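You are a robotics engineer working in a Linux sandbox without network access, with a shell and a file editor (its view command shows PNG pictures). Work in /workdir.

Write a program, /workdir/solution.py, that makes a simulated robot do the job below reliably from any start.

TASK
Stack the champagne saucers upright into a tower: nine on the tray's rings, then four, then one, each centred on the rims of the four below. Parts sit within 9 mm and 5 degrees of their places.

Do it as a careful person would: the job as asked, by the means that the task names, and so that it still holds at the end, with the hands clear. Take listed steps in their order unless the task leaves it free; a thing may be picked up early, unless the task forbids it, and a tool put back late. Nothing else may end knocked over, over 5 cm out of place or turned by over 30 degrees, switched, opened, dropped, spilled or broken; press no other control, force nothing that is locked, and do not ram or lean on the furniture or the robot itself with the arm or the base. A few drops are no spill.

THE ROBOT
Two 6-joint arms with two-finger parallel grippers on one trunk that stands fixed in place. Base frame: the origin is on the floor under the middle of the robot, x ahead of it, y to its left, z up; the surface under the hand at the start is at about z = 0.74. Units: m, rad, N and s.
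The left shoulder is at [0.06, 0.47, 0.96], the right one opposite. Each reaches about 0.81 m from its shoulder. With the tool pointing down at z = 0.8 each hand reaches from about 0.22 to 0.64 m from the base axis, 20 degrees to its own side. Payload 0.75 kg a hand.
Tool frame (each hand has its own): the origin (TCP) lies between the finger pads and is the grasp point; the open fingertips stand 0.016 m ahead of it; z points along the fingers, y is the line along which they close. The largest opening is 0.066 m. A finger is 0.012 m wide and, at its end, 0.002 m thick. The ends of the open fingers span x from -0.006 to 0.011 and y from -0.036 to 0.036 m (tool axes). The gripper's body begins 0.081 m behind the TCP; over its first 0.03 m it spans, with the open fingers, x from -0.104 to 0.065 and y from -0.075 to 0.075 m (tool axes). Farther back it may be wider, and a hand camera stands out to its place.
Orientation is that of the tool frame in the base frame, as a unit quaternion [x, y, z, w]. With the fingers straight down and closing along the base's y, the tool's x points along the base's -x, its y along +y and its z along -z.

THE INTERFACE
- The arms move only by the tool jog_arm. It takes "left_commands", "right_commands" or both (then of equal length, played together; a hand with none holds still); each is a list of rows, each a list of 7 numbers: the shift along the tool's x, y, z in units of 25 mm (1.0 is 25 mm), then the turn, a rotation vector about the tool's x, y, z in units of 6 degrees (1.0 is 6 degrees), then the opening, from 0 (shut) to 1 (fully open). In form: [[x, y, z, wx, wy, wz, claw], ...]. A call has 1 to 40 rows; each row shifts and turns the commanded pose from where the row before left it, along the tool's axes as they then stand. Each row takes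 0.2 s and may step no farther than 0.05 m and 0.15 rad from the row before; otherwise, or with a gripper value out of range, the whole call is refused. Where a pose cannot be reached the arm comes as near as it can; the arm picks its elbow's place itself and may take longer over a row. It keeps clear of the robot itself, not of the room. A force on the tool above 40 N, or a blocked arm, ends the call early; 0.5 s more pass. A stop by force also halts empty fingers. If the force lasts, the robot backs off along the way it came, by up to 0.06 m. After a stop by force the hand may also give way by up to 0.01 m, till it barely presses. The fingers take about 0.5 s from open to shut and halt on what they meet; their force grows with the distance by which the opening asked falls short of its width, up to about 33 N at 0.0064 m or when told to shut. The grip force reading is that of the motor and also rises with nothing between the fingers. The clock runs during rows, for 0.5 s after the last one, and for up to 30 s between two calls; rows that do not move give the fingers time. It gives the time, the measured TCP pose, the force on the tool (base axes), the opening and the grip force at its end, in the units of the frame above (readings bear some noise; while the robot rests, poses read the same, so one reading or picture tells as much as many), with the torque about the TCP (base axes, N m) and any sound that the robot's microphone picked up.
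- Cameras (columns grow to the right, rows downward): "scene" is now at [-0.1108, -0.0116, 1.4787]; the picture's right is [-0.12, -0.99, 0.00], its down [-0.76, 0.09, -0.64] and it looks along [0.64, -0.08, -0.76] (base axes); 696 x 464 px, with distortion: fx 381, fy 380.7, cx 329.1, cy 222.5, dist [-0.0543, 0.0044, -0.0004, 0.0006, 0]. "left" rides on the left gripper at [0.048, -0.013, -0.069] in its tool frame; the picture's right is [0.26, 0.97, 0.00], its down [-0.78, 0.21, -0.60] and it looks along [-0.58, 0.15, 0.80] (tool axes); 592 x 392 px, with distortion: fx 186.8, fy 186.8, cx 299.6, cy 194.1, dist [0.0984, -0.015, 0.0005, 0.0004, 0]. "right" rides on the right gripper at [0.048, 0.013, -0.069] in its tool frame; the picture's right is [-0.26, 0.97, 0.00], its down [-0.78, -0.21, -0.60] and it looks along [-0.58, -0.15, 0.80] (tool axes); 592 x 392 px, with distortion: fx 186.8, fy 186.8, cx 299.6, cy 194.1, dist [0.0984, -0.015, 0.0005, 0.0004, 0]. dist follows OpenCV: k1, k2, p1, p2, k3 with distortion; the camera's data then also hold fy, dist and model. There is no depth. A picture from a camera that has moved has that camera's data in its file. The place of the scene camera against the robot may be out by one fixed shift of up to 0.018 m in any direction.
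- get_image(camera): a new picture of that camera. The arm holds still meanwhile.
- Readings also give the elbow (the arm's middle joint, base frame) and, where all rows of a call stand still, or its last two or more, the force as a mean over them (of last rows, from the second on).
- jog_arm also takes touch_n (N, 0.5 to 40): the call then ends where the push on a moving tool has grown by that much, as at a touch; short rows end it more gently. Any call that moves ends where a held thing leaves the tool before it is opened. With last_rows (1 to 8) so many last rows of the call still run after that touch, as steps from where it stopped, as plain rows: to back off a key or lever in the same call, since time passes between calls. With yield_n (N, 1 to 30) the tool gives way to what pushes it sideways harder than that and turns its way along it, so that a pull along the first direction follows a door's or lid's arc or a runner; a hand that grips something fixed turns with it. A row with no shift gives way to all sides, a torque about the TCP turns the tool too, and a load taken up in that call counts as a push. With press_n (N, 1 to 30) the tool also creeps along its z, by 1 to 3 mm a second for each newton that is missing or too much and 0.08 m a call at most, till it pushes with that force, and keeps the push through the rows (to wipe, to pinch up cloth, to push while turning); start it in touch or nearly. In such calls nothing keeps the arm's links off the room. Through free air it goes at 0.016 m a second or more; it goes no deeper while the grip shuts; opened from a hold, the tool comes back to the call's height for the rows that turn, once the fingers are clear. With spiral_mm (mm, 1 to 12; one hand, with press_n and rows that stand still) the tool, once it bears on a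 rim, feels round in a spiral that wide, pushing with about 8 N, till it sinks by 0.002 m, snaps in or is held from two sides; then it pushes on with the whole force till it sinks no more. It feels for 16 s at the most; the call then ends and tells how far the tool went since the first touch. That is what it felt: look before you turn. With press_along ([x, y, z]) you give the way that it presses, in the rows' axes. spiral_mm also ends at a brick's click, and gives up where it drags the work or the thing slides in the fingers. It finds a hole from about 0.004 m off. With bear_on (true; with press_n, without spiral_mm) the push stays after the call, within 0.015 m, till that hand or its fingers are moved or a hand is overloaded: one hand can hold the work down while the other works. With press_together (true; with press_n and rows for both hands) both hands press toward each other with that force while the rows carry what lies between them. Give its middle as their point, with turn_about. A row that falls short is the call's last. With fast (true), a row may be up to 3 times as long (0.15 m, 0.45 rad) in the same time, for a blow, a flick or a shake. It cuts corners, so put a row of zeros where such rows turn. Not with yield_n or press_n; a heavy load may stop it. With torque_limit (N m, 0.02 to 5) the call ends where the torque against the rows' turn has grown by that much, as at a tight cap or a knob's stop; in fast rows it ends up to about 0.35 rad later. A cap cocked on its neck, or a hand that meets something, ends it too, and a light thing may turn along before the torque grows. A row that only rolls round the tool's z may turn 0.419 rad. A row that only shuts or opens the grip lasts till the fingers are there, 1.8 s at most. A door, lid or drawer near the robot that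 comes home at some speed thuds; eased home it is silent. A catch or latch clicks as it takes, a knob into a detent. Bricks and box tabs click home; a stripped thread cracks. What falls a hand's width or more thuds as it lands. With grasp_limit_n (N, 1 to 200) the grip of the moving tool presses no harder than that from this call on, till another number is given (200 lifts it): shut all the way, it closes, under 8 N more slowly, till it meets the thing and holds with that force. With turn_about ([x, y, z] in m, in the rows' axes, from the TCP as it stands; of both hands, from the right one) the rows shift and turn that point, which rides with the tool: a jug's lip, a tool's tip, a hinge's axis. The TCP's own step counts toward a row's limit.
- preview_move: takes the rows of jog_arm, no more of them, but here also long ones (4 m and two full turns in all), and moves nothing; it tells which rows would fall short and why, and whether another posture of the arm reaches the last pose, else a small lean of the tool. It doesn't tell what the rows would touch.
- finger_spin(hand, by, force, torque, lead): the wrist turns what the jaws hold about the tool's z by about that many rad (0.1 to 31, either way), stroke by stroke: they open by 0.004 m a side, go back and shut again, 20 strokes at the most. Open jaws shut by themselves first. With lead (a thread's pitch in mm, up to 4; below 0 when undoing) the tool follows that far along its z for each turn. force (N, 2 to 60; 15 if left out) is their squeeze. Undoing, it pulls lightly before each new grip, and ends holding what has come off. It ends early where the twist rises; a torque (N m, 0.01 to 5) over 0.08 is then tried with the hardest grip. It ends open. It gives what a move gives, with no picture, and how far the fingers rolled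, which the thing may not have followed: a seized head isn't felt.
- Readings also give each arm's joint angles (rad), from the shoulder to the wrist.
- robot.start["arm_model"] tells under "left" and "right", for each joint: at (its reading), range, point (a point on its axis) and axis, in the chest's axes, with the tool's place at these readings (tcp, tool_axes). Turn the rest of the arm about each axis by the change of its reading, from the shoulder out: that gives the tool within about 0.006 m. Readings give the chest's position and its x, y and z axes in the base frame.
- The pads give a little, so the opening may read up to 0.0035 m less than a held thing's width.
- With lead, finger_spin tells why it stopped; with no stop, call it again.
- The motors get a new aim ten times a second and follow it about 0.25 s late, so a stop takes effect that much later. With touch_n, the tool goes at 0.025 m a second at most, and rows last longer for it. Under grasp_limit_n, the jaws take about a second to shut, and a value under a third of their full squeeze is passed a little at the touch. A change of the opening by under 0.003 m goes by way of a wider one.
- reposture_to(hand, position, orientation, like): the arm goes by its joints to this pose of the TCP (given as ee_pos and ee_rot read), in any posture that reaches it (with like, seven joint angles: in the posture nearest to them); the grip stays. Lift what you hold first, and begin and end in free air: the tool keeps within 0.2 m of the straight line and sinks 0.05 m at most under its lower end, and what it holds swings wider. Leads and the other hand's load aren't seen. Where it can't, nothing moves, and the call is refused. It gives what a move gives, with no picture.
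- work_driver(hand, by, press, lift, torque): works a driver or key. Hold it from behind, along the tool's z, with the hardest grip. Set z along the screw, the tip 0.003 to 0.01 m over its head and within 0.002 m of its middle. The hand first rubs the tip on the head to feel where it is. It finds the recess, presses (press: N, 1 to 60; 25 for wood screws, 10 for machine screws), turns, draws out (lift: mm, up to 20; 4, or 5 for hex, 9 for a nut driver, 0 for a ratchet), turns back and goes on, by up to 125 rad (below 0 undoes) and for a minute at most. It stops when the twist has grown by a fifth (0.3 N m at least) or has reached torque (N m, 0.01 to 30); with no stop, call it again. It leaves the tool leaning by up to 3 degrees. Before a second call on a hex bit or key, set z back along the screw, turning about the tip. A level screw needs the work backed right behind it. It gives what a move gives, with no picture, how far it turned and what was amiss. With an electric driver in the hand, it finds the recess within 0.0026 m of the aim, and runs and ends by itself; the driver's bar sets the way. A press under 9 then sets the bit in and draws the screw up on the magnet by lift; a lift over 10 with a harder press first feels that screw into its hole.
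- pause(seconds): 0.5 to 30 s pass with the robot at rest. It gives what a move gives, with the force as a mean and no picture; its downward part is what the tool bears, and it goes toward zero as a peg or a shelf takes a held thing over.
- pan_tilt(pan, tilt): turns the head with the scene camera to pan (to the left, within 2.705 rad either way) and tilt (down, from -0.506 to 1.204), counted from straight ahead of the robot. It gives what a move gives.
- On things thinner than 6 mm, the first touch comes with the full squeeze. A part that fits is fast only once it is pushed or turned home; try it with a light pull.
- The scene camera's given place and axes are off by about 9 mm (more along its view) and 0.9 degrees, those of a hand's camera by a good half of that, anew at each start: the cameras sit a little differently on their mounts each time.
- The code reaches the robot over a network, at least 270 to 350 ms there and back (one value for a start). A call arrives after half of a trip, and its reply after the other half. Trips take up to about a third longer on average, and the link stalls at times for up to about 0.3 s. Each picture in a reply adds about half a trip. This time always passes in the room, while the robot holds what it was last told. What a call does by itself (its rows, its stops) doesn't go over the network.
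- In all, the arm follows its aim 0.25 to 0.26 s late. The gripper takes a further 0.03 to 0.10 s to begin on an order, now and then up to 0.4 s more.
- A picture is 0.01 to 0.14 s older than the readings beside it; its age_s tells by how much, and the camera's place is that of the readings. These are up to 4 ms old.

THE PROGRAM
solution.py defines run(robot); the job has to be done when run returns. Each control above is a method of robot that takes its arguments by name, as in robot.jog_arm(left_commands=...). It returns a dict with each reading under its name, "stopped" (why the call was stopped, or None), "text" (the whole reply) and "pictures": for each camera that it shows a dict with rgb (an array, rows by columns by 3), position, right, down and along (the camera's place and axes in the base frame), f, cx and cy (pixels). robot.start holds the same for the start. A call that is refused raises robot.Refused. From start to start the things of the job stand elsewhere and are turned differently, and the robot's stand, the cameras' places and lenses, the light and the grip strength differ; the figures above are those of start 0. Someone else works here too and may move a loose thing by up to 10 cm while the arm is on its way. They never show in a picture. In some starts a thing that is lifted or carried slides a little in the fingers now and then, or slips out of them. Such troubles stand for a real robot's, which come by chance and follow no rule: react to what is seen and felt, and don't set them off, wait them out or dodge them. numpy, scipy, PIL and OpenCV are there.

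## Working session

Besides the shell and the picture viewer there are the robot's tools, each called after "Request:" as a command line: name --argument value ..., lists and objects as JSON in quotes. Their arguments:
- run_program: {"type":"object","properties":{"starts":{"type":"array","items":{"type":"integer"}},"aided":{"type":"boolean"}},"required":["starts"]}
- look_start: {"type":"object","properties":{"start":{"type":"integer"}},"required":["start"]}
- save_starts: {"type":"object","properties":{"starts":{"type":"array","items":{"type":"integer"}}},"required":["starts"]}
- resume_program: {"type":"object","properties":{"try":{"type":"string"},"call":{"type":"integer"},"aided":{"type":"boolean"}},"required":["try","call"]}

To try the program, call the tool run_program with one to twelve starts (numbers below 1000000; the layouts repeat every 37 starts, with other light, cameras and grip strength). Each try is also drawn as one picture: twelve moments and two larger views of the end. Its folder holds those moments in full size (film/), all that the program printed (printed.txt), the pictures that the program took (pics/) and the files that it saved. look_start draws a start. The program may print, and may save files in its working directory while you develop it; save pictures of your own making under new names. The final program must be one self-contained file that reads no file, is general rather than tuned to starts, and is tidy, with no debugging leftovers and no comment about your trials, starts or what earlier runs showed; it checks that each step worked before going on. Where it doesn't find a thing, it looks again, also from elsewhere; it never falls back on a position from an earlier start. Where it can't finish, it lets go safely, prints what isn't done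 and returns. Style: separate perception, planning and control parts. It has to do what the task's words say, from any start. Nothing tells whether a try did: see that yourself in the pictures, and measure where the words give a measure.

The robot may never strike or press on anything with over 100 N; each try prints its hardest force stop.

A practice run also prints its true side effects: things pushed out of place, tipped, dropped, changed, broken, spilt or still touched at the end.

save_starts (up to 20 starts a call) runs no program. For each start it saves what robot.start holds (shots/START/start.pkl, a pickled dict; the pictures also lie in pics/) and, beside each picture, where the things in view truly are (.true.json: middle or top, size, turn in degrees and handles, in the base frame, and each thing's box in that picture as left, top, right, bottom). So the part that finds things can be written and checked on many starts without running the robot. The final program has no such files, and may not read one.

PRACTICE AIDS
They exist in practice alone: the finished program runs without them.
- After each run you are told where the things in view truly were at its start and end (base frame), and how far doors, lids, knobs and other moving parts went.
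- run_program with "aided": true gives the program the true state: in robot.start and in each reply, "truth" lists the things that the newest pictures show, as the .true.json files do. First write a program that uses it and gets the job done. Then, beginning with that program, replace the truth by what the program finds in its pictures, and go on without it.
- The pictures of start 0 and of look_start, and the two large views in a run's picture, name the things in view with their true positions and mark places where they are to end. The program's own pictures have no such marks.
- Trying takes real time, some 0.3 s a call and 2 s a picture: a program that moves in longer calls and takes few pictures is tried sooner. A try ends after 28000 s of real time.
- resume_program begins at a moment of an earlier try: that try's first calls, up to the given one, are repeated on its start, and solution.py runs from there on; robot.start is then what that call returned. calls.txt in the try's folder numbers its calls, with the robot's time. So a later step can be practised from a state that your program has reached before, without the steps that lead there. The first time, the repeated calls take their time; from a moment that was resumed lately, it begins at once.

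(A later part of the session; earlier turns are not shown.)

```bash
cd /workdir; mkdir -p src; cat > src/10_geometry.py <<'EOF'
"""Stack fourteen champagne saucers into a tower of nine, four and one on the tray's rings."""
from dataclasses import dataclass, field

import cv2
import numpy as np
from scipy.ndimage import gaussian_filter1d, map_coordinates
from scipy.spatial.transform import Rotation

# ======================================================================================
# Geometry: rigid motions, the arm's kinematics, the camera, the sizes of the things
# ======================================================================================

SIDES = ("left", "right")
UP = np.array([0.0, 0.0, 1.0])

TABLE_Z = 0.74
MAT_Z = 0.745
RING_PITCH = 0.0854
RING_RADIUS = 0.034
TRAY_HALF = 0.145

GLASS_HEIGHT = 0.100
RIM_RADIUS = 0.040
FOOT_RADIUS = 0.031


def rot_x(angle):
    c, s = np.cos(angle), np.sin(angle)
    return np.array([[1, 0, 0], [0, c, -s], [0, s, c]])


def rot_y(angle):
    c, s = np.cos(angle), np.sin(angle)
    return np.array([[c, 0, s], [0, 1, 0], [-s, 0, c]])


def rot_z(angle):
    c, s = np.cos(angle), np.sin(angle)
    return np.array([[c, -s, 0], [s, c, 0], [0, 0, 1]])


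def rotation(vector):
    return cv2.Rodrigues(np.asarray(vector, float))[0]


def rotation_vector(matrix):
    return Rotation.from_matrix(matrix).as_rotvec()


def pose(position=(0, 0, 0), axes=np.eye(3)):
    result = np.eye(4)
    result[:3, :3], result[:3, 3] = axes, position
    return result


def small_pose(six):
    return pose(six[:3], rotation(six[3:]))


def inverse(frame):
    return pose(-frame[:3, :3].T @ frame[:3, 3], frame[:3, :3].T)


def carried(frame, points):
    return points @ frame[:3, :3].T + frame[:3, 3]


def shifted(frame, shift):
    return pose(frame[:3, 3] + shift, frame[:3, :3])


def length(vectors):
    return np.linalg.norm(vectors, axis=-1)


def unit(vectors):
    return vectors / length(vectors)[..., None]


def circle(count):
    """Unit vectors spread evenly round the z axis."""
    angle = np.arange(count) * 2 * np.pi / count
    return np.stack([np.cos(angle), np.sin(angle), np.zeros(count)], -1)


def jacobian(function, at, step=1e-6):
    """The function's value and its derivatives, the latter along a new last axis."""
    value = function(at)
    return value, np.stack([(function(at + step * e) - value) / step for e in np.eye(len(at))], -1)


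class Chain:
    """One arm's kinematics. Joints: waist, shoulder, elbow, forearm roll, wrist pitch, spin."""

    UPPER_ARM = np.array([0.05955, 0.0, 0.3])
    FOREARM = 0.3
    HAND = 0.1997
    TOOL_AXES = np.array([[0.0, 0, 1], [0, 1, 0], [-1, 0, 0]])
    REAL_JOINTS = [0, 1, 3, 4, 5, 6]

    def __init__(self, side, start):
        model = start["arm_model"][side]
        self.shoulder = np.add(start["chest position"], model["point"][1])
        self.signs = np.array([-1, 1, 1, -1, 1, -1.0]) if side == "left" else np.ones(6)
        self.low, self.high = np.sort(np.array(model["range"])[self.REAL_JOINTS] * self.signs[:, None]).T

    def from_reading(self, angles):
        return np.array(angles)[self.REAL_JOINTS] * self.signs

    def elbow(self, q):
        return self.shoulder + rot_z(q[0]) @ rot_y(q[1]) @ self.UPPER_ARM

    def forward(self, q):
        forearm = rot_z(q[0]) @ rot_y(q[1] + q[2] - np.pi / 2)
        hand = forearm @ rot_x(q[3]) @ rot_y(q[4]) @ rot_x(q[5])
        return pose(self.elbow(q) + forearm[:, 0] * self.FOREARM + hand[:, 0] * self.HAND, hand @ self.TOOL_AXES)

    def backward(self, tool):
        """The joint angles for a tool pose with the elbow up, or None beyond reach. Limits are not checked."""
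        wrist = tool[:3, 3] - tool[:3, 2] * self.HAND - self.shoulder
        upper, crook = length(self.UPPER_ARM), np.arctan2(self.UPPER_ARM[0], self.UPPER_ARM[2])
        cosine = (wrist @ wrist - upper ** 2 - self.FOREARM ** 2) / (2 * upper * self.FOREARM)
        if abs(cosine) > 1:
            return None
        bend = np.arccos(cosine)
        waist = np.arctan2(wrist[1], wrist[0])
        shoulder = (np.arctan2(length(wrist[:2]), wrist[2]) - crook
                    - np.arctan2(self.FOREARM * np.sin(bend), upper + self.FOREARM * cosine))
        hand = (rot_z(waist) @ rot_y(shoulder + bend + crook - np.pi / 2)).T @ tool[:3, :3] @ self.TOOL_AXES.T
        return np.array([waist, shoulder, bend + crook, np.arctan2(hand[1, 0], -hand[2, 0]),
                         np.arccos(np.clip(hand[0, 0], -1, 1)), np.arctan2(hand[0, 1], hand[0, 2])])


class View:
    """A picture with its lens and the camera's pose (x right, y down, z along)."""

    def __init__(self, picture):
        self.rgb = np.asarray(picture["rgb"], np.float32)
        self.focal = np.array([picture["f"], picture.get("fy", picture["f"])])
        self.centre = np.array([picture["cx"], picture["cy"]])
        self.distortion = np.asarray(picture.get("dist", np.zeros(5)), float)
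        axes = np.array([picture["right"], picture["down"], picture["along"]]).T
        self.given = pose(picture["position"], Rotation.from_matrix(axes).as_matrix())
        self.pose = self.given

    def project(self, points, camera=None):
        """Pixels of points; those far outside the field of view land well off the picture."""
        local = carried(inverse(self.pose if camera is None else camera), points)
        depth = np.maximum(local[..., 2], 1e-4)
        x, y = local[..., 0] / depth, local[..., 1] / depth
        r2 = np.minimum(x * x + y * y, 4.0)
        k1, k2, p1, p2, k3 = self.distortion
        k = 1 + r2 * (k1 + r2 * (k2 + r2 * k3))
        bent = np.stack([x * k + 2 * p1 * x * y + p2 * (r2 + 2 * x * x),
                         y * k + 2 * p2 * x * y + p1 * (r2 + 2 * y * y)], -1)
        return np.where(((r2 < 4) & (local[..., 2] > 1e-3))[..., None], bent * self.focal + self.centre, -999.0)

    def normals(self, points, tangents):
        """Pixels of points on a curve, and the curve's unit normals in the picture."""
        pixels = self.project(points)
        along = self.project(points + 1e-4 * tangents) - pixels + 1e-9
        return pixels, unit(along[..., ::-1] * [1, -1])


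def sample(image, pixels, outside=np.nan):
    return map_coordinates(image, [pixels[..., 1], pixels[..., 0]], order=1, cval=outside)


@dataclass
class Tray:
    x: float
    y: float
    yaw: float

    @property
    def frame(self):
        return pose([self.x, self.y, MAT_Z], rot_z(self.yaw))
EOF
cat > src/20_tray.py <<'EOF'


# ======================================================================================
# Perception: the tray's rings, and the calibration of arms and cameras on them
# ======================================================================================

RING_CENTRES = RING_PITCH * np.array([(i, j, 0.0) for i in (-1, 0, 1) for j in (-1, 0, 1)])
RING_POINTS = (RING_CENTRES[:, None] + RING_RADIUS * circle(30)).reshape(-1, 3)
RING_TANGENTS = np.tile(np.cross(UP, circle(30)), (9, 1))


def level_grid(centre, half, step, z):
    """Points of a level square; the first index runs along x."""
    offsets = np.arange(-half, half + step / 2, step)
    return np.stack(np.broadcast_arrays(centre[0] + offsets[:, None], centre[1] + offsets, z), -1)


def goldness(view):
    rgb = cv2.GaussianBlur(view.rgb, (0, 0), 0.7)
    return (rgb[..., 0] + rgb[..., 1]) / 2 - rgb[..., 2]


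def match_rings(view, centre, reach, yaws, scales):
    """Search the ring pattern in a top view of the mat's plane. Gives the tray and the scale it appears at."""
    step, half = 0.002, 0.18
    grid = level_grid(centre, reach + half, step, MAT_Z)
    top = sample(goldness(view), view.project(grid), 0.0)
    lines = np.clip(top - cv2.morphologyEx(top, cv2.MORPH_OPEN, np.ones((5, 5))), 0, 30)
    lines = cv2.GaussianBlur(lines, (0, 0), 1.5)
    middle = int(round(half / step))
    best = (-np.inf,)
    for yaw in yaws:
        for scale in scales:
            pattern = np.zeros((2 * middle + 1,) * 2, np.float32)
            for column, row in (scale * RING_CENTRES @ rot_z(yaw).T)[:, 1::-1] / step + middle:
                cv2.circle(pattern, (round(column * 16), round(row * 16)),
                           round(scale * RING_RADIUS / step * 16), 1.0, shift=4)
            scores = cv2.matchTemplate(lines, pattern - pattern.mean(), cv2.TM_CCORR) / pattern.sum()
            i, j = np.unravel_index(scores.argmax(), scores.shape)
            best = max(best, (scores[i, j], *grid[i + middle, j + middle, :2], yaw, scale))
    return Tray(*best[1:4]), best[4]


@dataclass
class RingMarks:
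    """Where points of the rings (tray frame) were found in a view, each measured along a normal."""
    view: View
    points: np.ndarray
    pixels: np.ndarray
    normals: np.ndarray

    def misses(self, camera, tray_frame):
        seen = self.view.project(carried(tray_frame, self.points), camera)
        return ((seen - self.pixels) * self.normals).sum(-1)


def mark_rings(view, tray_frame, reach):
    """Find the gold lines within `reach` pixels of where they are expected."""
    pixels, normals = view.normals(carried(tray_frame, RING_POINTS), RING_TANGENTS @ tray_frame[:3, :3].T)
    flank = 16
    offsets = np.arange(-4 * reach - flank, 4 * reach + flank + 1) / 4
    profiles = sample(goldness(view), pixels[:, None] + normals[:, None] * offsets[:, None])
    inside = np.isfinite(profiles).all(1)
    profiles = np.nan_to_num(profiles)
    before, on, after = profiles[:, :-2 * flank], profiles[:, flank:-flank], profiles[:, 2 * flank:]
    peak = gaussian_filter1d(on - (before + after) / 2, 3, axis=1).argmax(1)
    contrast = (on - np.maximum(before, after))[np.arange(len(peak)), peak]
    found = inside & (contrast > 8) & (peak > 0) & (peak < on.shape[1] - 1)
    pixels = pixels + normals * offsets[flank + peak, None]
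    return RingMarks(view, RING_POINTS[found], pixels[found], normals[found])


def robust_fit(misses, start, mean, spread, scale, rounds=4):
    """Gauss-Newton with Cauchy weights on pixel misses and a Gaussian prior."""
    values, prior = np.array(start, float), np.diag(np.asarray(spread) ** -2.0)
    for _ in range(rounds):
        miss, slopes = jacobian(misses, values)
        step = np.zeros(len(values))
        for _ in range(3):
            weighted = slopes.T / (scale ** 2 + (miss + slopes @ step) ** 2)
            step = -np.linalg.solve(weighted @ slopes + prior, weighted @ miss + prior @ (values - mean))
        values += step
    return values


def register_on_rings(view, tray, spread):
    """Correct a view's camera pose so that it shows the rings where the tray is. Gives the marks, or None."""
    seen, scale = match_rings(view, (tray.x, tray.y), 0.06, tray.yaw + np.radians(np.arange(-8, 9, 2)),
                              (0.94, 0.97, 1.0, 1.03, 1.06))
    pixels = view.project(carried(seen.frame, scale * RING_POINTS))
    inside = pixels[:, 0] > -999
    points, first, zero = carried(tray.frame, RING_POINTS[inside]), view.pose, np.zeros(6)
    change = robust_fit(lambda c: (view.project(points, first @ small_pose(c)) - pixels[inside]).ravel(),
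                        zero, zero, spread, 20.0)
    for reach in (7, 5, 3, 2):
        view.pose = first @ small_pose(change)
        marks = mark_rings(view, tray.frame, reach)
        change = robust_fit(lambda c: marks.misses(first @ small_pose(c), tray.frame), change, zero, spread,
                            reach / 4, rounds=2)
    view.pose = first @ small_pose(change)
    return marks if (np.abs(marks.misses(view.pose, tray.frame)) < 0.8).sum() > 100 else None


class ArmModel:
    """An arm as it truly is: its joints' zero errors and its camera's error on the mount."""

    SPREAD = np.array([0.02, 0.01, 0.01, 0.05, 0.04, 0.05] + [0.007] * 3 + [0.008] * 3)

    def __init__(self, chain):
        self.chain = chain
        self.errors = np.zeros(12)

    def tool(self, q):
        return self.chain.forward(q + self.errors[:6])

    def camera(self, q, given, errors=None):
        errors = self.errors if errors is None else errors
        on_tool = inverse(self.chain.forward(q)) @ given
        return self.chain.forward(q + errors[:6]) @ small_pose(errors[6:]) @ on_tool

    def joints_for(self, tool):
        """Motor angles that bring the true tool to this pose in a sound posture, or None."""
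        q = self.chain.backward(tool)
        if q is None:
            return None
        q = q - self.errors[:6]
        sound = (np.all(q > self.chain.low + 0.06) and np.all(q < self.chain.high - 0.06)
                 and q[2] > 0.42 and q[4] > 0.3 and abs(q[3]) < 1.5)
        return q if sound else None


def calibrate(models, shots, tray):
    """Fit both arms' errors and the tray's place to shots of (side, joint angles, ring marks)."""
    part = {"left": slice(0, 12), "right": slice(12, 24)}

    def shot_misses(values):
        frame = Tray(*values[24:]).frame
        return [marks.misses(models[side].camera(q, marks.view.given, values[part[side]]), frame)
                for side, q, marks in shots]

    values = mean = np.r_[np.zeros(24), tray.x, tray.y, tray.yaw]
    spread = np.r_[ArmModel.SPREAD, ArmModel.SPREAD, 0.03, 0.03, 0.05]
    for scale in (30.0, 4.0, 1.0):
        values = robust_fit(lambda v: np.concatenate(shot_misses(v)), values, mean, spread, scale, rounds=3)
    for side in SIDES:
        models[side].errors = values[part[side]]
    return Tray(*values[24:]), [np.median(np.abs(miss)) for miss in shot_misses(values)]
EOF
cat > dev/lib.py <<'EOF'
import glob,pickle,json,time,sys
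for _f in sorted(glob.glob('/workdir/src/[0-9]*.py')): exec(compile(open(_f).read(),_f,'exec'))
np.set_printoptions(precision=4,suppress=True,linewidth=200)
def truth(s):
    T={}
    for c in ['scene','left','right']:
        for t in json.load(open(f'/workdir/shots/{s%37}/pics/000_{c}.true.json'))['things']:
            T[(t['name'],tuple(t['centre']))]=t
    g=[t for t in T.values() if 'saucer' in t['name']]
    tr=[t for t in T.values() if 'tray' in t['name']][0]
    return np.array([t['centre'][:2] for t in g]),np.array(tr['centre'][:2]),np.radians(tr['yaw'])
def start(s): return pickle.load(open(f'/workdir/shots/{s}/start.pkl','rb'))
def save(name,im,f=1):
    im=np.clip(np.nan_to_num(im),0,255).astype(np.uint8)
    if f!=1: im=cv2.resize(im,None,fx=f,fy=f,interpolation=cv2.INTER_CUBIC)
    cv2.imwrite(f'/workdir/tmp/{name}.png',im[...,::-1] if im.ndim==3 else im)
def srgb(v,P):
    uv=v.project(P).astype(np.float32);return cv2.remap(v.rgb,uv[...,0],uv[...,1],cv2.INTER_CUBIC)
def tile(L,n):
    L=list(L)+[np.zeros_like(L[0])]*(-len(L)%n);return np.vstack([np.hstack(L[i:i+n]) for i in range(0,len(L),n)])
EOF
cat > dev/a3.py <<'EOF'
exec(open('/workdir/dev/lib.py').read())
out={}
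for s in (1,2):
    L=pickle.load(open(f'../runs/006_start{s}/log.pkl','rb'));st=L[0][1];P,c,a=truth(s)
    M={h:ArmModel(Chain(h,st)) for h in SIDES}
    sv=View([e for e in L if e[0]=='scene'][0][1]['pictures']['scene'])
    t=time.time();tray,sc=match_rings(sv,(.45,0),.25,np.radians(np.arange(-45,45,3)),(.97,1,1.03));print(tray,sc,c,a,time.time()-t)
    shots=[]
    for prev,e in zip(L,L[1:]):
        if e[0]=='cal':
            h=e[2];v=View(e[1]['pictures'][h]);m=register_on_rings(v,tray,[.03]*3+[.08]*3)
            if m is None:print('miss',h);continue
            shots.append((h,M[h].chain.from_reading(prev[1][h+'_joint angles']),m))
    print(time.time()-t)
    T,r=calibrate(M,shots,tray);print(T,np.round(np.percentile(r,[50,90,100]),2),time.time()-t)
    for h in SIDES:print(np.degrees(M[h].errors[:6]).round(2),M[h].errors[6:9]*1e3,np.degrees(M[h].errors[9:]).round(2))
    for h,q,m in shots:m.view.pose=M[h].camera(q,m.view.given)
    out[s]=[(h,q,m.view.__dict__) for h,q,m in shots]
    rng=np.random.default_rng(0)
    for n in(4,6,8):
      for rep in range(2):
        M2={h:ArmModel(Chain(h,st)) for h in SIDES};sub=[]
        for h in SIDES:
            S=[x for x in shots if x[0]==h];sub+=[S[int((i+rng.random())*len(S)/n)] for i in range(n)]
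        T2,r=calibrate(M2,sub,tray)
        E=np.array([(inverse(T.frame)@M[h].tool(q))[:3,3]-(inverse(T2.frame)@M2[h].tool(q))[:3,3] for h,q,_ in shots])*1e3
        print(n,'tcp err rms',np.sqrt((E**2).mean(0)).round(2),'max',abs(E).max(0).round(2))
pickle.dump(out,open('views.pkl','wb'))
EOF
cd dev; python3 a3.py
```

```text
Tray(x=np.float64(0.4500000000000004), y=np.float64(0.06800000000000045), yaw=np.float64(0.0)) 1.03 [0.426 0.067] -1.5882496193148399 0.16432833671569824
6.459922790527344
Tray(x=np.float64(0.42988369051916236), y=np.float64(0.06456185455054013), yaw=np.float64(-0.018380870306779554)) [0.1  0.21 0.55] 8.675405502319336
[ 1.71 -0.45  0.06 -5.01 -0.59  1.48] [  3.9896   1.9596 -11.6616] [ 0.16 -0.75  0.04]
[-0.72  0.12 -0.22  1.34  0.19  1.07] [-3.3933 -6.4416 -6.025 ] [0.02 0.22 0.03]
4 tcp err rms [0.98 0.77 0.65] max [2.59 1.47 1.2 ]
4 tcp err rms [1.07 0.4  0.55] max [1.67 0.86 1.11]
6 tcp err rms [0.52 0.82 0.45] max [1.74 1.25 1.46]
6 tcp err rms [0.19 0.25 0.32] max [0.38 0.49 0.63]
8 tcp err rms [0.41 0.36 0.35] max [0.97 0.57 0.63]
8 tcp err rms [0.13 0.18 0.22] max [0.27 0.3  0.33]
Tray(x=np.float64(0.4340000000000004), y=np.float64(0.018000000000000405), yaw=np.float64(-0.05235987755982989)) 1.03 [0.408 0.012] -1.6057029118347832 0.1396341323852539
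6.758735179901123
Tray(x=np.float64(0.41048396569447876), y=np.float64(0.011871588769129892), yaw=np.float64(-0.03456581555856587)) [0.1  0.14 0.22] 8.928768157958984
[-0.3   0.13 -0.33  0.92 -0.32 -1.18] [-0.7012 -1.0293 -1.8941] [ 0.06  0.07 -0.03]
[-0.56 -0.17  0.27  0.97 -1.2   3.55] [-8.1306 -1.6148  2.6421] [ 0.01 -0.65  0.09]
4 tcp err rms [0.2  0.26 0.21] max [0.63 0.62 0.43]
4 tcp err rms [0.36 0.4  0.18] max [1.18 0.73 0.36]
6 tcp err rms [0.29 0.18 0.37] max [0.68 0.42 0.65]
6 tcp err rms [0.15 0.14 0.24] max [0.33 0.28 0.4 ]
8 tcp err rms [0.13 0.19 0.15] max [0.32 0.46 0.39]
8 tcp err rms [0.13 0.15 0.08] max [0.24 0.35 0.23]
```

```bash
cd /workdir/dev; cat > a4.py <<'EOF'
exec(open('/workdir/dev/lib.py').read())
O=pickle.load(open('views.pkl','rb'));items=[]
for s in O:
    P,c,a=truth(s)
    for h,q,d in O[s]:
        v=View.__new__(View);v.__dict__=d
        for g in P:
            C=np.r_[g,.84];uv=v.project(C+.045*circle(12))
            if uv.min()<0 or uv[:,0].max()>591 or uv[:,1].max()>230:continue
            r=v.pose[:3,3]-C;items.append((np.degrees(np.arccos(r[2]/length(r))),length(r),v,C))
items.sort(key=lambda t:t[0]);print(len(items));T=[]
for k in np.linspace(0,len(items)-1,18).astype(int):
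    el,d,v,C=items[k];r=v.pose[:3,3]-C;r[2]=0;r=unit(r);g=(np.arange(280)-140)*.0004
    im=srgb(v,C+g[:,None,None]*r+g[None,:,None]*np.cross(UP,r))*1.4
    for u in circle(24):cv2.circle(im,(int(140+100*u[0]),int(140+100*u[1])),1,(255,0,0),-1)
    cv2.putText(im,'%d %.2f'%(el,d),(2,14),0,.5,(0,255,0));T.append(im)
save('a',tile(T,6))
EOF
python3 a4.py
```

```text
353
```

View /workdir/tmp/a.png

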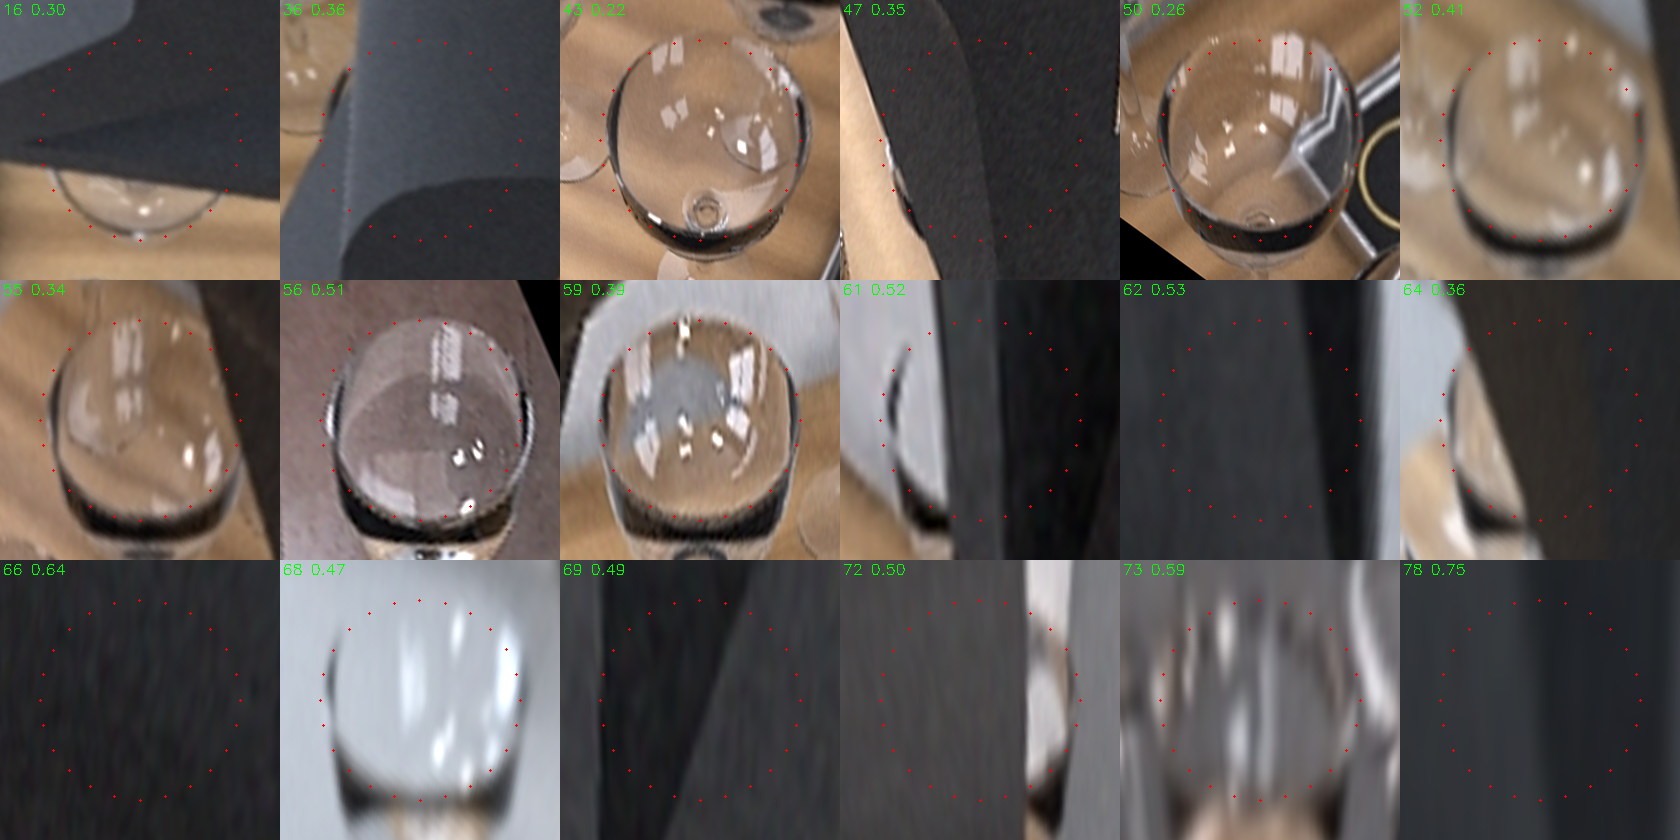

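```bash
cd /workdir; cat > dev/probe.py <<'EOF'

import pickle,time
np.set_printoptions(precision=4,suppress=True,linewidth=200)
def down(yaw): return rot_z(yaw)@np.diag([-1.,1,-1])
def grip_frame(hand,alpha,beta,depth,radius=.0385):
    # glass frame at the rim's centre; pinch on +x side
    n=np.array([np.cos(beta),0,-np.sin(beta)]);d=np.array([-np.sin(beta),0,-np.cos(beta)])
    y=hand*n;A=np.c_[np.cross(y,d),y,d]@rot_y(alpha)
    tip=np.array([radius,0,0])+d*depth
    return pose(tip+A[:,2]*0-A[:,2]*.008,A)
class P:
    def __init__(s,robot):
        s.r=robot;s.last=robot.start;s.log=[];s.M={h:ArmModel(Chain(h,robot.start)) for h in SIDES};s.aim={};s.claw={h:1. for h in SIDES};s.park={}
        for h in SIDES:
            T=pose([.28,.42 if h=='left' else -.42,1.15],down(0));s.park[h]=s.aim[h]=s.M[h].chain.backward(T)
            s.last=robot.reposture_to(hand=h,position=T[:3,3].tolist(),orientation=Rotation.from_matrix(T[:3,:3]).as_quat().tolist())
    def q(s,h):
        C=s.M[h].chain;q=C.from_reading(s.last[h+'_joint angles']);p,J=jacobian(lambda q:C.forward(q)[:3,3],q)
        return q+np.linalg.solve(J.T@J*16+np.eye(6),J.T@(s.last[h+'_ee_pos']-p)*16)
    def go(s,h,q,claw=None,step=.04,n=None,wait=0,tag='',**kw):
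        C=s.M[h].chain;q0=s.aim[h]
        if claw is not None:s.claw[h]=claw
        F=[C.forward(q0+(q-q0)*t) for t in np.linspace(0,1,13)];D=[inverse(a)@b for a,b in zip(F,F[1:])]
        n=n or int(max(1,np.ceil(12*max(length(d[:3,3]) for d in D)/step),np.ceil(12*max(length(rotation_vector(d[:3,:3])) for d in D)/.14)))
        F=[C.forward(q0+(q-q0)*t) for t in np.linspace(0,1,n+1)];D=[inverse(a)@b for a,b in zip(F,F[1:])]
        rows=[[*(d[:3,3]/.025).tolist(),*(np.degrees(rotation_vector(d[:3,:3]))/6).tolist(),s.claw[h]] for d in D]+[[0]*6+[s.claw[h]]]*wait
        for i in range(0,len(rows),40):s.last=s.r.jog_arm(**{h+'_commands':rows[i:i+40]},**kw)
        s.aim[h]=q.copy();s.log.append(dict(k='go',tag=tag,h=h,aim=q.copy(),aim0=q0,q=s.q(h),n=n,reply=s.last))
        if s.last['stopped']:print('STOP',tag,s.last['stopped'])
    def pic(s,c,tag,**kw):
        d=s.r.get_image(camera=c);v=View(d['pictures'][c])
        s.log.append(dict(k='pic',tag=tag,h=c,pic=d['pictures'][c],q={h:s.q(h) for h in SIDES},reply=s.last,truth=d.get('truth'),**kw));return v
    def to(s,h,T,fix=0,**kw):
        q=s.M[h].joints_for(T);s.go(h,q+(s.aim[h]-s.q(h) if fix else 0),**kw)
    def calibrate(s):
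        sv=s.pic('scene','scene');tray,_=match_rings(sv,(.45,0),.25,np.radians(np.arange(-45,45,3)),(.97,1,1.03));shots=[]
        for h in SIDES:
            M=s.M[h];C=[]
            for yaw in np.radians(np.arange(0,360,30)):
              for a in np.radians([-40,-20,0,20]):
                for b in np.radians([-25,0,25]):
                  for dist in(.24,.33):
                    A=down(yaw)@rot_y(a)@rot_x(b);T=pose(tray.frame[:3,3]-dist*A@unit(np.array([-.2,0,1]))-A@[.048,0,-.069],A)
                    q=M.joints_for(T)
                    if q is not None and T[2,3]>.91 and .25<T[0,3]<.55 and q[4]>.5 and abs(q[3])<1:C.append(q)
            def info(q):
                given=M.chain.forward(q)@pose([.048,0,-.069])
                f=lambda e:carried(inverse(M.camera(q,given,e)),carried(tray.frame,RING_CENTRES[::2])).ravel()
                J=jacobian(f,np.zeros(12))[1]/.001;return J.T@J
            I=[info(q) for q in C];H=np.diag(M.SPREAD**-2.);S=[]
            for k in range(8):
                j=int(np.argmax([np.linalg.slogdet(H+i)[1] for i in I]));H=H+I.pop(j);S.append(C.pop(j))
            for q in sorted(S,key=lambda q:q[5]):
                s.go(h,q,wait=1);v=s.pic(h,'cal');m=register_on_rings(v,tray,[.03]*3+[.08]*3)
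                if m is not None:shots.append((h,s.q(h),m))
            s.go(h,s.park[h])
        s.tray,r=calibrate(s.M,shots,tray);print(s.tray,np.round(r,2))
        s.log.append(dict(k='cal',errors={h:s.M[h].errors for h in SIDES},tray=(s.tray.x,s.tray.y,s.tray.yaw)))
def near(T,xy):
    T=[t for t in T if 'saucer' in t['name']]
    return min(T,key=lambda t:np.hypot(t['centre'][0]-xy[0],t['centre'][1]-xy[1]))
EOF
cat src/[12]0*.py dev/probe.py > solution.py; cat >> solution.py <<'EOF'
def run(robot):
    g=P(robot);t0=time.time()
    try:
        g.calibrate();print('real',time.time()-t0)
        # gripper photographs
        g.to('right',pose([.36,-.10,1.02],down(np.pi/2)@rot_y(np.radians(45))))
        for yaw in(0,-1.57):
            g.to('left',pose([.36,.09,.98],down(yaw)),claw=.5 if yaw else 1.,wait=2);g.pic('right','gripper')
        g.go('left',g.park['left'])
        h='right'
        for T in[pose([.45,-.1,.95],down(2.3)),pose([.33,-.25,.95],down(.7))]:
            g.to(h,T)
            for sg in[1]*6+[-1]*8+[1]*7:g.go(h,g.aim[h]+sg*np.array([.003,.007,-.007,.003,.003,.003]),n=2,tag='fric')
        glasses=[(.318,-.273),(.471,-.268),(.473,-.386)]
        tests=[(0,1,0,12,.008,200),(0,1,0,12,.003,200),(0,1,0,12,.013,200),(0,-1,0,6,.008,200),(0,1,0,18,.008,200),(0,1,0,12,.008,12),(1,1,-30,10,.008,200),(1,-1,-50,8,.007,200),(1,1,20,10,.008,200)]
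        for gi,hand,al,be,dep,force in tests:
            c=np.r_[glasses[gi],.84];G=grip_frame(hand,np.radians(al),np.radians(be),dep);best=None
            for yaw in np.radians(np.arange(0,360,10)):
                T=pose(c,rot_z(yaw))@G;q=g.M[h].joints_for(T)
                if q is None or g.M[h].joints_for(shifted(T,[0,0,.1])) is None:continue
                cost=abs(q[3])+.3*abs(abs(q[5])-(1.6 if al==0 else 2.6 if al<0 else 0))-q[2]*.5+(abs(yaw-3.8) if al==0 else 0)
                if best is None or cost<best[0]:best=(cost,yaw,T)
            if best is None:print('no ik',al);continue
            T=best[2];info=dict(test=(hand,al,be,dep,force),T=T,c=c)
            g.to(h,shifted(T,[0,0,.1]),claw=.4);g.pic(h,'above',**info)
            g.to(h,shifted(T,[0,0,.04]),step=.02);g.pic(h,'near',**info)
            g.to(h,shifted(T,[0,0,.012]),fix=1,step=.01);g.to(h,T,fix=1,step=.004)
            e=(g.M[h].tool(g.q(h))[:3,3]-T[:3,3])*1e3;g.pic(h,'down',**info)
            g.go(h,g.aim[h],claw=0.,wait=4,grasp_limit_n=force);t1=near(g.last['truth'],c);g.pic(h,'shut',**info);a0=g.aim[h]
            g.to(h,shifted(T,[0,0,.07]),step=.015);g.pic(h,'lift',**info);t2=near(g.log[-1]['truth'],c);T2=g.M[h].tool(g.q(h))
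            rel=carried(T@inverse(T2),np.array(t2['centre']))-(c-[0,0,.05])
            print(info['test'],'e',e.round(1),'shut',np.round((np.array(t1['centre'])-c+[0,0,.05])*1e3),t1['tilt'],'lift tilt',t2['tilt'],'rel(rad,tan,z)',(rot_z(best[1]).T@rel*1e3).round(1),'w',g.last[h+'_width'],g.last[h+'_grasp_force'],'yaw',t1['yaw'],t2['yaw'],round(np.degrees(best[1])))
            g.to(h,shifted(T,[0,0,.025]),step=.02);g.to(h,shifted(T,[0,0,.002]),fix=1,step=.006)
            g.go(h,g.aim[h],claw=.3,wait=2);g.to(h,shifted(T,[0,0,.1]),step=.02);t3=near(g.last['truth'],c);glasses[gi]=t3['centre'][:2]
    finally:
        pickle.dump(g.log,open('log.pkl','wb'));print('real',time.time()-t0)
EOF
```

```text
(no output)
```

Request:
run_program --starts '[0]' --aided true

```text
start 0: the program crashed; ended at 86 s after 37 calls; force stops 0; side effects: none; picture: runs/007_start0/film.png
truly, at the start (base frame, m): tower tray middle [0.421, -0.043, 0.747], turned -91.0 degrees; champagne saucer middle [0.328, 0.165, 0.79], turned -87.0 degrees; champagne saucer middle [0.451, 0.186, 0.79], turned -80.0 degrees; champagne saucer middle [0.579, 0.185, 0.79], turned -113.0 degrees; champagne saucer middle [0.638, 0.008, 0.79], turned 102.0 degrees; champagne saucer middle [0.371, 0.307, 0.79], turned -60.0 degrees; champagne saucer middle [0.487, 0.305, 0.79], turned -98.0 degrees; champagne saucer middle [0.61, 0.309, 0.79], turned 85.0 degrees; champagne saucer middle [0.318, -0.273, 0.79], turned -87.0 degrees; champagne saucer middle [0.471, -0.268, 0.79], turned -101.0 degrees; champagne saucer middle [0.636, -0.264, 0.79], turned -98.0 degrees; champagne saucer middle [0.671, -0.119, 0.79], turned 131.0 degrees; champagne saucer middle [0.318, -0.395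, 0.79], turned -86.0 degrees; champagne saucer middle [0.473, -0.386, 0.79], turned -94.0 degrees; champagne saucer middle [0.684, -0.397, 0.79], turned -92.0 degrees; light switch rocker middle [0.734, -0.35, 1.193], turned to 7.0 degrees (shut -7.0, open 7.0)
truly, at the end (base frame, m): tower tray middle [0.421, -0.043, 0.747], turned -91.0 degrees; champagne saucer middle [0.328, 0.165, 0.79], turned -87.0 degrees; champagne saucer middle [0.451, 0.186, 0.79], turned -80.0 degrees; champagne saucer middle [0.579, 0.185, 0.79], turned -113.0 degrees; champagne saucer middle [0.638, 0.008, 0.79], turned 102.0 degrees; champagne saucer middle [0.371, 0.307, 0.79], turned -60.0 degrees; champagne saucer middle [0.487, 0.305, 0.79], turned -98.0 degrees; champagne saucer middle [0.61, 0.309, 0.79], turned 85.0 degrees; champagne saucer middle [0.318, -0.273, 0.79], turned -87.0 degrees; champagne saucer middle [0.471, -0.268, 0.79], turned -101.0 degrees; champagne saucer middle [0.636, -0.264, 0.79], turned -98.0 degrees; champagne saucer middle [0.671, -0.119, 0.79], turned 131.0 degrees; champagne saucer middle [0.318, -0.395, 0.79], turned -86.0 degrees; champagne saucer middle [0.473, -0.386, 0.79], turned -94.0 degrees; champagne saucer middle [0.684, -0.397, 0.79], turned -92.0 degrees
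truly, parts that move: light switch rocker turns from -7 (shut) to 7 (open) degrees: 7 at the start, 7 to 7 on the way, 7 at the end
Tray(x=np.float64(0.41809815852479254), y=np.float64(-0.044939344141717394), yaw=np.float64(-0.014075243446775555)) [0.07 0.04 0.11 0.08 0.11 0.1  0.07 0.06 0.1  0.05 0.1  0.1  0.11 0.07 0.11 0.05]
real 103.02549409866333
real 103.03300929069519
Traceback (most recent call last):
  File "solution.py", line 391, in run
    g.to('right',pose([.36,-.10,1.02],down(np.pi/2)@rot_y(np.radians(45))))
    ~~~~^^^^^^^^^^^^^^^^^^^^^^^^^^^^^^^^^^^^^^^^^^^^^^^^^^^^^^^^^^^^^^^^^^^
  File "solution.py", line 358, in to
    q=s.M[h].joints_for(T);s.go(h,q+(s.aim[h]-s.q(h) if fix else 0),**kw)
                                  ~^^~~~~~~~~~~~~~~~~~~~~~~~~~~~~~~
TypeError: unsupported operand type(s) for +: 'NoneType' and 'int'
```

```bash
cd /workdir; python3 - <<'EOF'
s=open('solution.py').read()
s=s.replace("down(np.pi/2)@rot_y(np.radians(45))","down(np.pi/2)@rot_y(np.radians(-45))").replace("A=np.c_[np.cross(y,d),y,d]@rot_y(alpha)","A=np.c_[np.cross(y,d),y,d]@rot_y(-alpha)")
s=s.replace("""    g=P(robot);t0=time.time()
    try:
        g.calibrate();print('real',time.time()-t0)""","""    t0=time.time();st=pickle.load(open('/workdir/shots/0/start.pkl','rb'));print(robot.start.keys())
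    g=P.__new__(P);g.r=robot;g.last=robot.start;g.log=[];g.M={h:ArmModel(Chain(h,st)) for h in SIDES};g.claw={h:1. for h in SIDES}
    cal=pickle.load(open('/workdir/runs/007_start0/log.pkl','rb'))[-1];g.log.append(cal)
    for h in SIDES:g.M[h].errors=cal['errors'][h]
    g.park={h:g.M[h].chain.backward(pose([.28,.42 if h=='left' else -.42,1.15],down(0))) for h in SIDES};g.aim=dict(g.park)
    try:""")
s=s.replace("pose([.45,-.1,.95],down(2.3))","pose([.42,-.12,.95],down(2.3))")
open('solution.py','w').write(s)
exec(s)
st=pickle.load(open('/workdir/shots/0/start.pkl','rb'));M={h:ArmModel(Chain(h,st)) for h in SIDES}
print(M['right'].joints_for(pose([.36,-.10,1.02],down(np.pi/2)@rot_y(np.radians(-45)))),M['left'].joints_for(pose([.36,.09,.98],down(0))),M['right'].joints_for(pose([.42,-.12,.95],down(2.3))))
EOF
```

```text
[ 0.6517  0.1071  1.7712  0.8017  0.8985 -1.3192] [-0.9027  0.4538  1.1968  0.      1.491  -0.9027] [ 0.7715  0.5361  1.1614  0.      1.4441 -1.5285]
```

Request:
resume_program --try "007_start0" --call 37 --aided true

```text
start 0: the program crashed; ended at 162 s after 51 calls; force stops 0; side effects: none; picture: runs/008_start0/film.png
truly, at the start (base frame, m): tower tray middle [0.421, -0.043, 0.747], turned -91.0 degrees; champagne saucer middle [0.328, 0.165, 0.79], turned -87.0 degrees; champagne saucer middle [0.451, 0.186, 0.79], turned -80.0 degrees; champagne saucer middle [0.579, 0.185, 0.79], turned -113.0 degrees; champagne saucer middle [0.638, 0.008, 0.79], turned 102.0 degrees; champagne saucer middle [0.371, 0.307, 0.79], turned -60.0 degrees; champagne saucer middle [0.487, 0.305, 0.79], turned -98.0 degrees; champagne saucer middle [0.61, 0.309, 0.79], turned 85.0 degrees; champagne saucer middle [0.318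, -0.273, 0.79], turned -87.0 degrees; champagne saucer middle [0.471, -0.268, 0.79], turned -101.0 degrees; champagne saucer middle [0.636, -0.264, 0.79], turned -98.0 degrees; champagne saucer middle [0.671, -0.119, 0.79], turned 131.0 degrees; champagne saucer middle [0.318, -0.395, 0.79], turned -86.0 degrees; champagne saucer middle [0.473, -0.386, 0.79], turned -94.0 degrees; champagne saucer middle [0.684, -0.397, 0.79], turned -92.0 degrees; light switch rocker middle [0.734, -0.35, 1.193], turned to 7.0 degrees (shut -7.0, open 7.0)
truly, at the end (base frame, m): tower tray middle [0.421, -0.043, 0.747], turned -91.0 degrees; champagne saucer middle [0.328, 0.165, 0.79], turned -87.0 degrees; champagne saucer middle [0.451, 0.186, 0.79], turned -80.0 degrees; champagne saucer middle [0.579, 0.185, 0.79], turned -113.0 degrees; champagne saucer middle [0.638, 0.008, 0.79], turned 102.0 degrees; champagne saucer middle [0.371, 0.307, 0.79], turned -60.0 degrees; champagne saucer middle [0.487, 0.305, 0.79], turned -98.0 degrees; champagne saucer middle [0.61, 0.309, 0.79], turned 85.0 degrees; champagne saucer middle [0.318, -0.273, 0.79], turned -87.0 degrees; champagne saucer middle [0.471, -0.268, 0.79], turned -101.0 degrees; champagne saucer middle [0.636, -0.264, 0.79], turned -98.0 degrees; champagne saucer middle [0.671, -0.119, 0.79], turned 131.0 degrees; champagne saucer middle [0.318, -0.395, 0.79], turned -86.0 degrees; champagne saucer middle [0.473, -0.386, 0.79], turned -94.0 degrees; champagne saucer middle [0.684, -0.397, 0.79], turned -92.0 degrees
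truly, parts that move: light switch rocker turns from -7 (shut) to 7 (open) degrees: 7 at the start, 7 to 7 on the way, 7 at the end
dict_keys(['stopped', 'text', 'time_s', 'left_ee_pos', 'left_ee_rot', 'left_contact_force', 'left_moment', 'left_width', 'left_grasp_force', 'left_joint angles', 'left_elbow', 'right_ee_pos', 'right_ee_rot', 'right_contact_force', 'right_moment', 'right_width', 'right_grasp_force', 'right_joint angles', 'right_elbow', "right joints allow a turn about the tool's z of", 'chest position', 'chest axes', 'head pan, tilt', 'truth', 'pictures', 'arm_model'])
real 81.2502851486206
Traceback (most recent call last):
  File "solution.py", line 413, in run
    g.to(h,shifted(T,[0,0,.1]),claw=.4);g.pic(h,'above',**info)
                                        ~~~~~^^^^^^^^^^^^^^^^^^
TypeError: P.pic() got multiple values for argument 'c'
```

```bash
cd /workdir; tail -3 runs/008_start0/calls.txt; cp solution.py dev/probe2.py; python3 - <<'EOF'
s=open('solution.py').read()
s=s.replace("T=T,c=c)","T=T,centre=c)")
a=s.index("        # gripper photographs");b=s.index("        glasses=[")
s=s[:a]+"        h='right';g.aim[h]=pickle.load(open('/workdir/runs/008_start0/log.pkl','rb'))[-1]['aim'];g.claw[h]=.4\n"+s[b:]
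open('solution.py','w').write(s)
EOF
cd dev; cat > a5.py <<'EOF'
exec(open('/workdir/dev/lib.py').read())
L=pickle.load(open('../runs/008_start0/log.pkl','rb'));st=start(0);M={h:ArmModel(Chain(h,st)) for h in SIDES}
for h in SIDES:M[h].errors=L[0]['errors'][h]
F=[e for e in L if e.get('tag')=='fric']
for a,b in zip(F[:21],F[21:]):print(int(np.sign(a['aim']-a['aim0'])[0]),((a['q']-a['aim'])*1e3).round(1),((b['q']-b['aim'])*1e3).round(1))
T=[]
for e,ax in zip([e for e in L if e.get('tag')=='gripper'],[0,1]):
    v=View(e['pic']);v.pose=M['right'].camera(e['q']['right'],v.given);F=M['left'].tool(e['q']['left'])
    print(carried(inverse(F),v.pose[:3,3]))
    a=(np.arange(560)-280)*.0005;b=(np.arange(560)-500)*.0005
    P=np.zeros((560,560,3));P[...,ax]=a[None];P[...,2]=b[:,None]
    im=255*(np.clip(srgb(v,carried(F,P)),0,255)/255)**.5
    im[20::40,::5]=(255,0,0);im[::5,::40]=(255,0,0);im[500,:]=(0,255,0);im[:,280]=(0,255,0);T.append(im)
save('a',np.hstack(T),1.3)
EOF
python3 a5.py
```

```text
86 157.9 s jog_arm
87 159.1 s jog_arm
88 162.3 s jog_arm
1 [-8.   9.2 16.8 -1.4  0.  -3.2] [-2.3 17.6  9.1  0.7 -1.  -7.6]
1 [-5.   5.7 23.  -4.4 -3.1 -6.2] [-3.  11.  14.9 -2.1 -2.6 -3.6]
1 [-7.7  5.9 24.4 -0.2 -7.9 -9.2] [-4.6  5.9 19.1 -2.4  0.5 -6.6]
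1 [-7.7  9.7 15.6 -1.2  0.6 -8.2] [-5.5  3.2 23.3 -5.4 -3.2 -9.6]
1 [-5.8  9.2 18.5 -4.3 -2.3 -6.2] [ -8.2   0.1  23.2  -3.3  -2.7 -12.6]
1 [-8.3  3.8 24.1 -0.1 -5.  -9.2] [ -6.4   2.5  19.8  -2.4  -1.1 -11.6]
-1 [-4.5 12.6 15.4  2.5 -0.5 -6.2] [-3.3  9.4 12.3  0.7  1.6 -8.6]
-1 [-1.1 19.4  7.5  1.6  1.5 -3.2] [-0.4 16.1  5.2  3.6  1.7 -5.6]
-1 [ 2.  26.6  0.2  2.6  3.2 -0.2] [-1.  23.   0.5  6.9  3.6 -6.6]
-1 [ 2.9 33.5  4.9  2.6 -3.1  0.8] [ 2.7 26.3 -1.2  3.2  0.9 -3.6]
-1 [ 3.6 37.5 -0.4  3.9  1.6  0.8] [ 1.7 27.4 -5.9  5.7  6.3 -3.6]
-1 [ 6.  33.9  3.4 -3.4 -0.8  1.8] [ 4.5 25.3 -4.   1.6  5.3 -0.6]
-1 [ 5.7 37.3 -0.3 -0.1  3.9  4.8] [ 4.5 26.9 -5.8  5.1  6.6  2.4]
-1 [ 3.  35.9  1.8  2.6 -0.3 -1.2] [ 6.3 23.   0.7  2.5  2.7  5.4]
1 [-0.2 27.  12.3 -0.4 -5.  -4.2] [ 3.2 16.1  7.9 -0.5 -0.1  2.4]
1 [-3.2 19.8 11.9 -3.4  0.8 -7.2] [-0.3  8.2 14.9 -0.3  2.3 -2.6]
1 [-4.2 13.  17.3 -6.4 -2.  -6.2] [-3.3  3.8 16.4 -3.3  0.1 -5.6]
1 [-5.1  9.6 13.8 -2.4  1.8 -7.2] [-5.3  3.2 18.6 -2.3 -0.9 -8.6]
1 [-3.2  4.1 19.3 -5.5 -4.  -5.2] [-6.3  3.9 18.8 -2.3 -1.6 -9.6]
1 [-3.9  4.2 21.5 -1.3 -1.9 -6.2] [-5.7  3.7 18.6 -0.5 -2.7 -9.6]
1 [-5.1  2.7 26.  -3.  -7.1 -8.2] [ -8.4   0.9  22.    0.6  -4.5 -12.6]
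[ 0.006  -0.2751 -0.0587]
[-0.2726 -0.0104 -0.0582]
```

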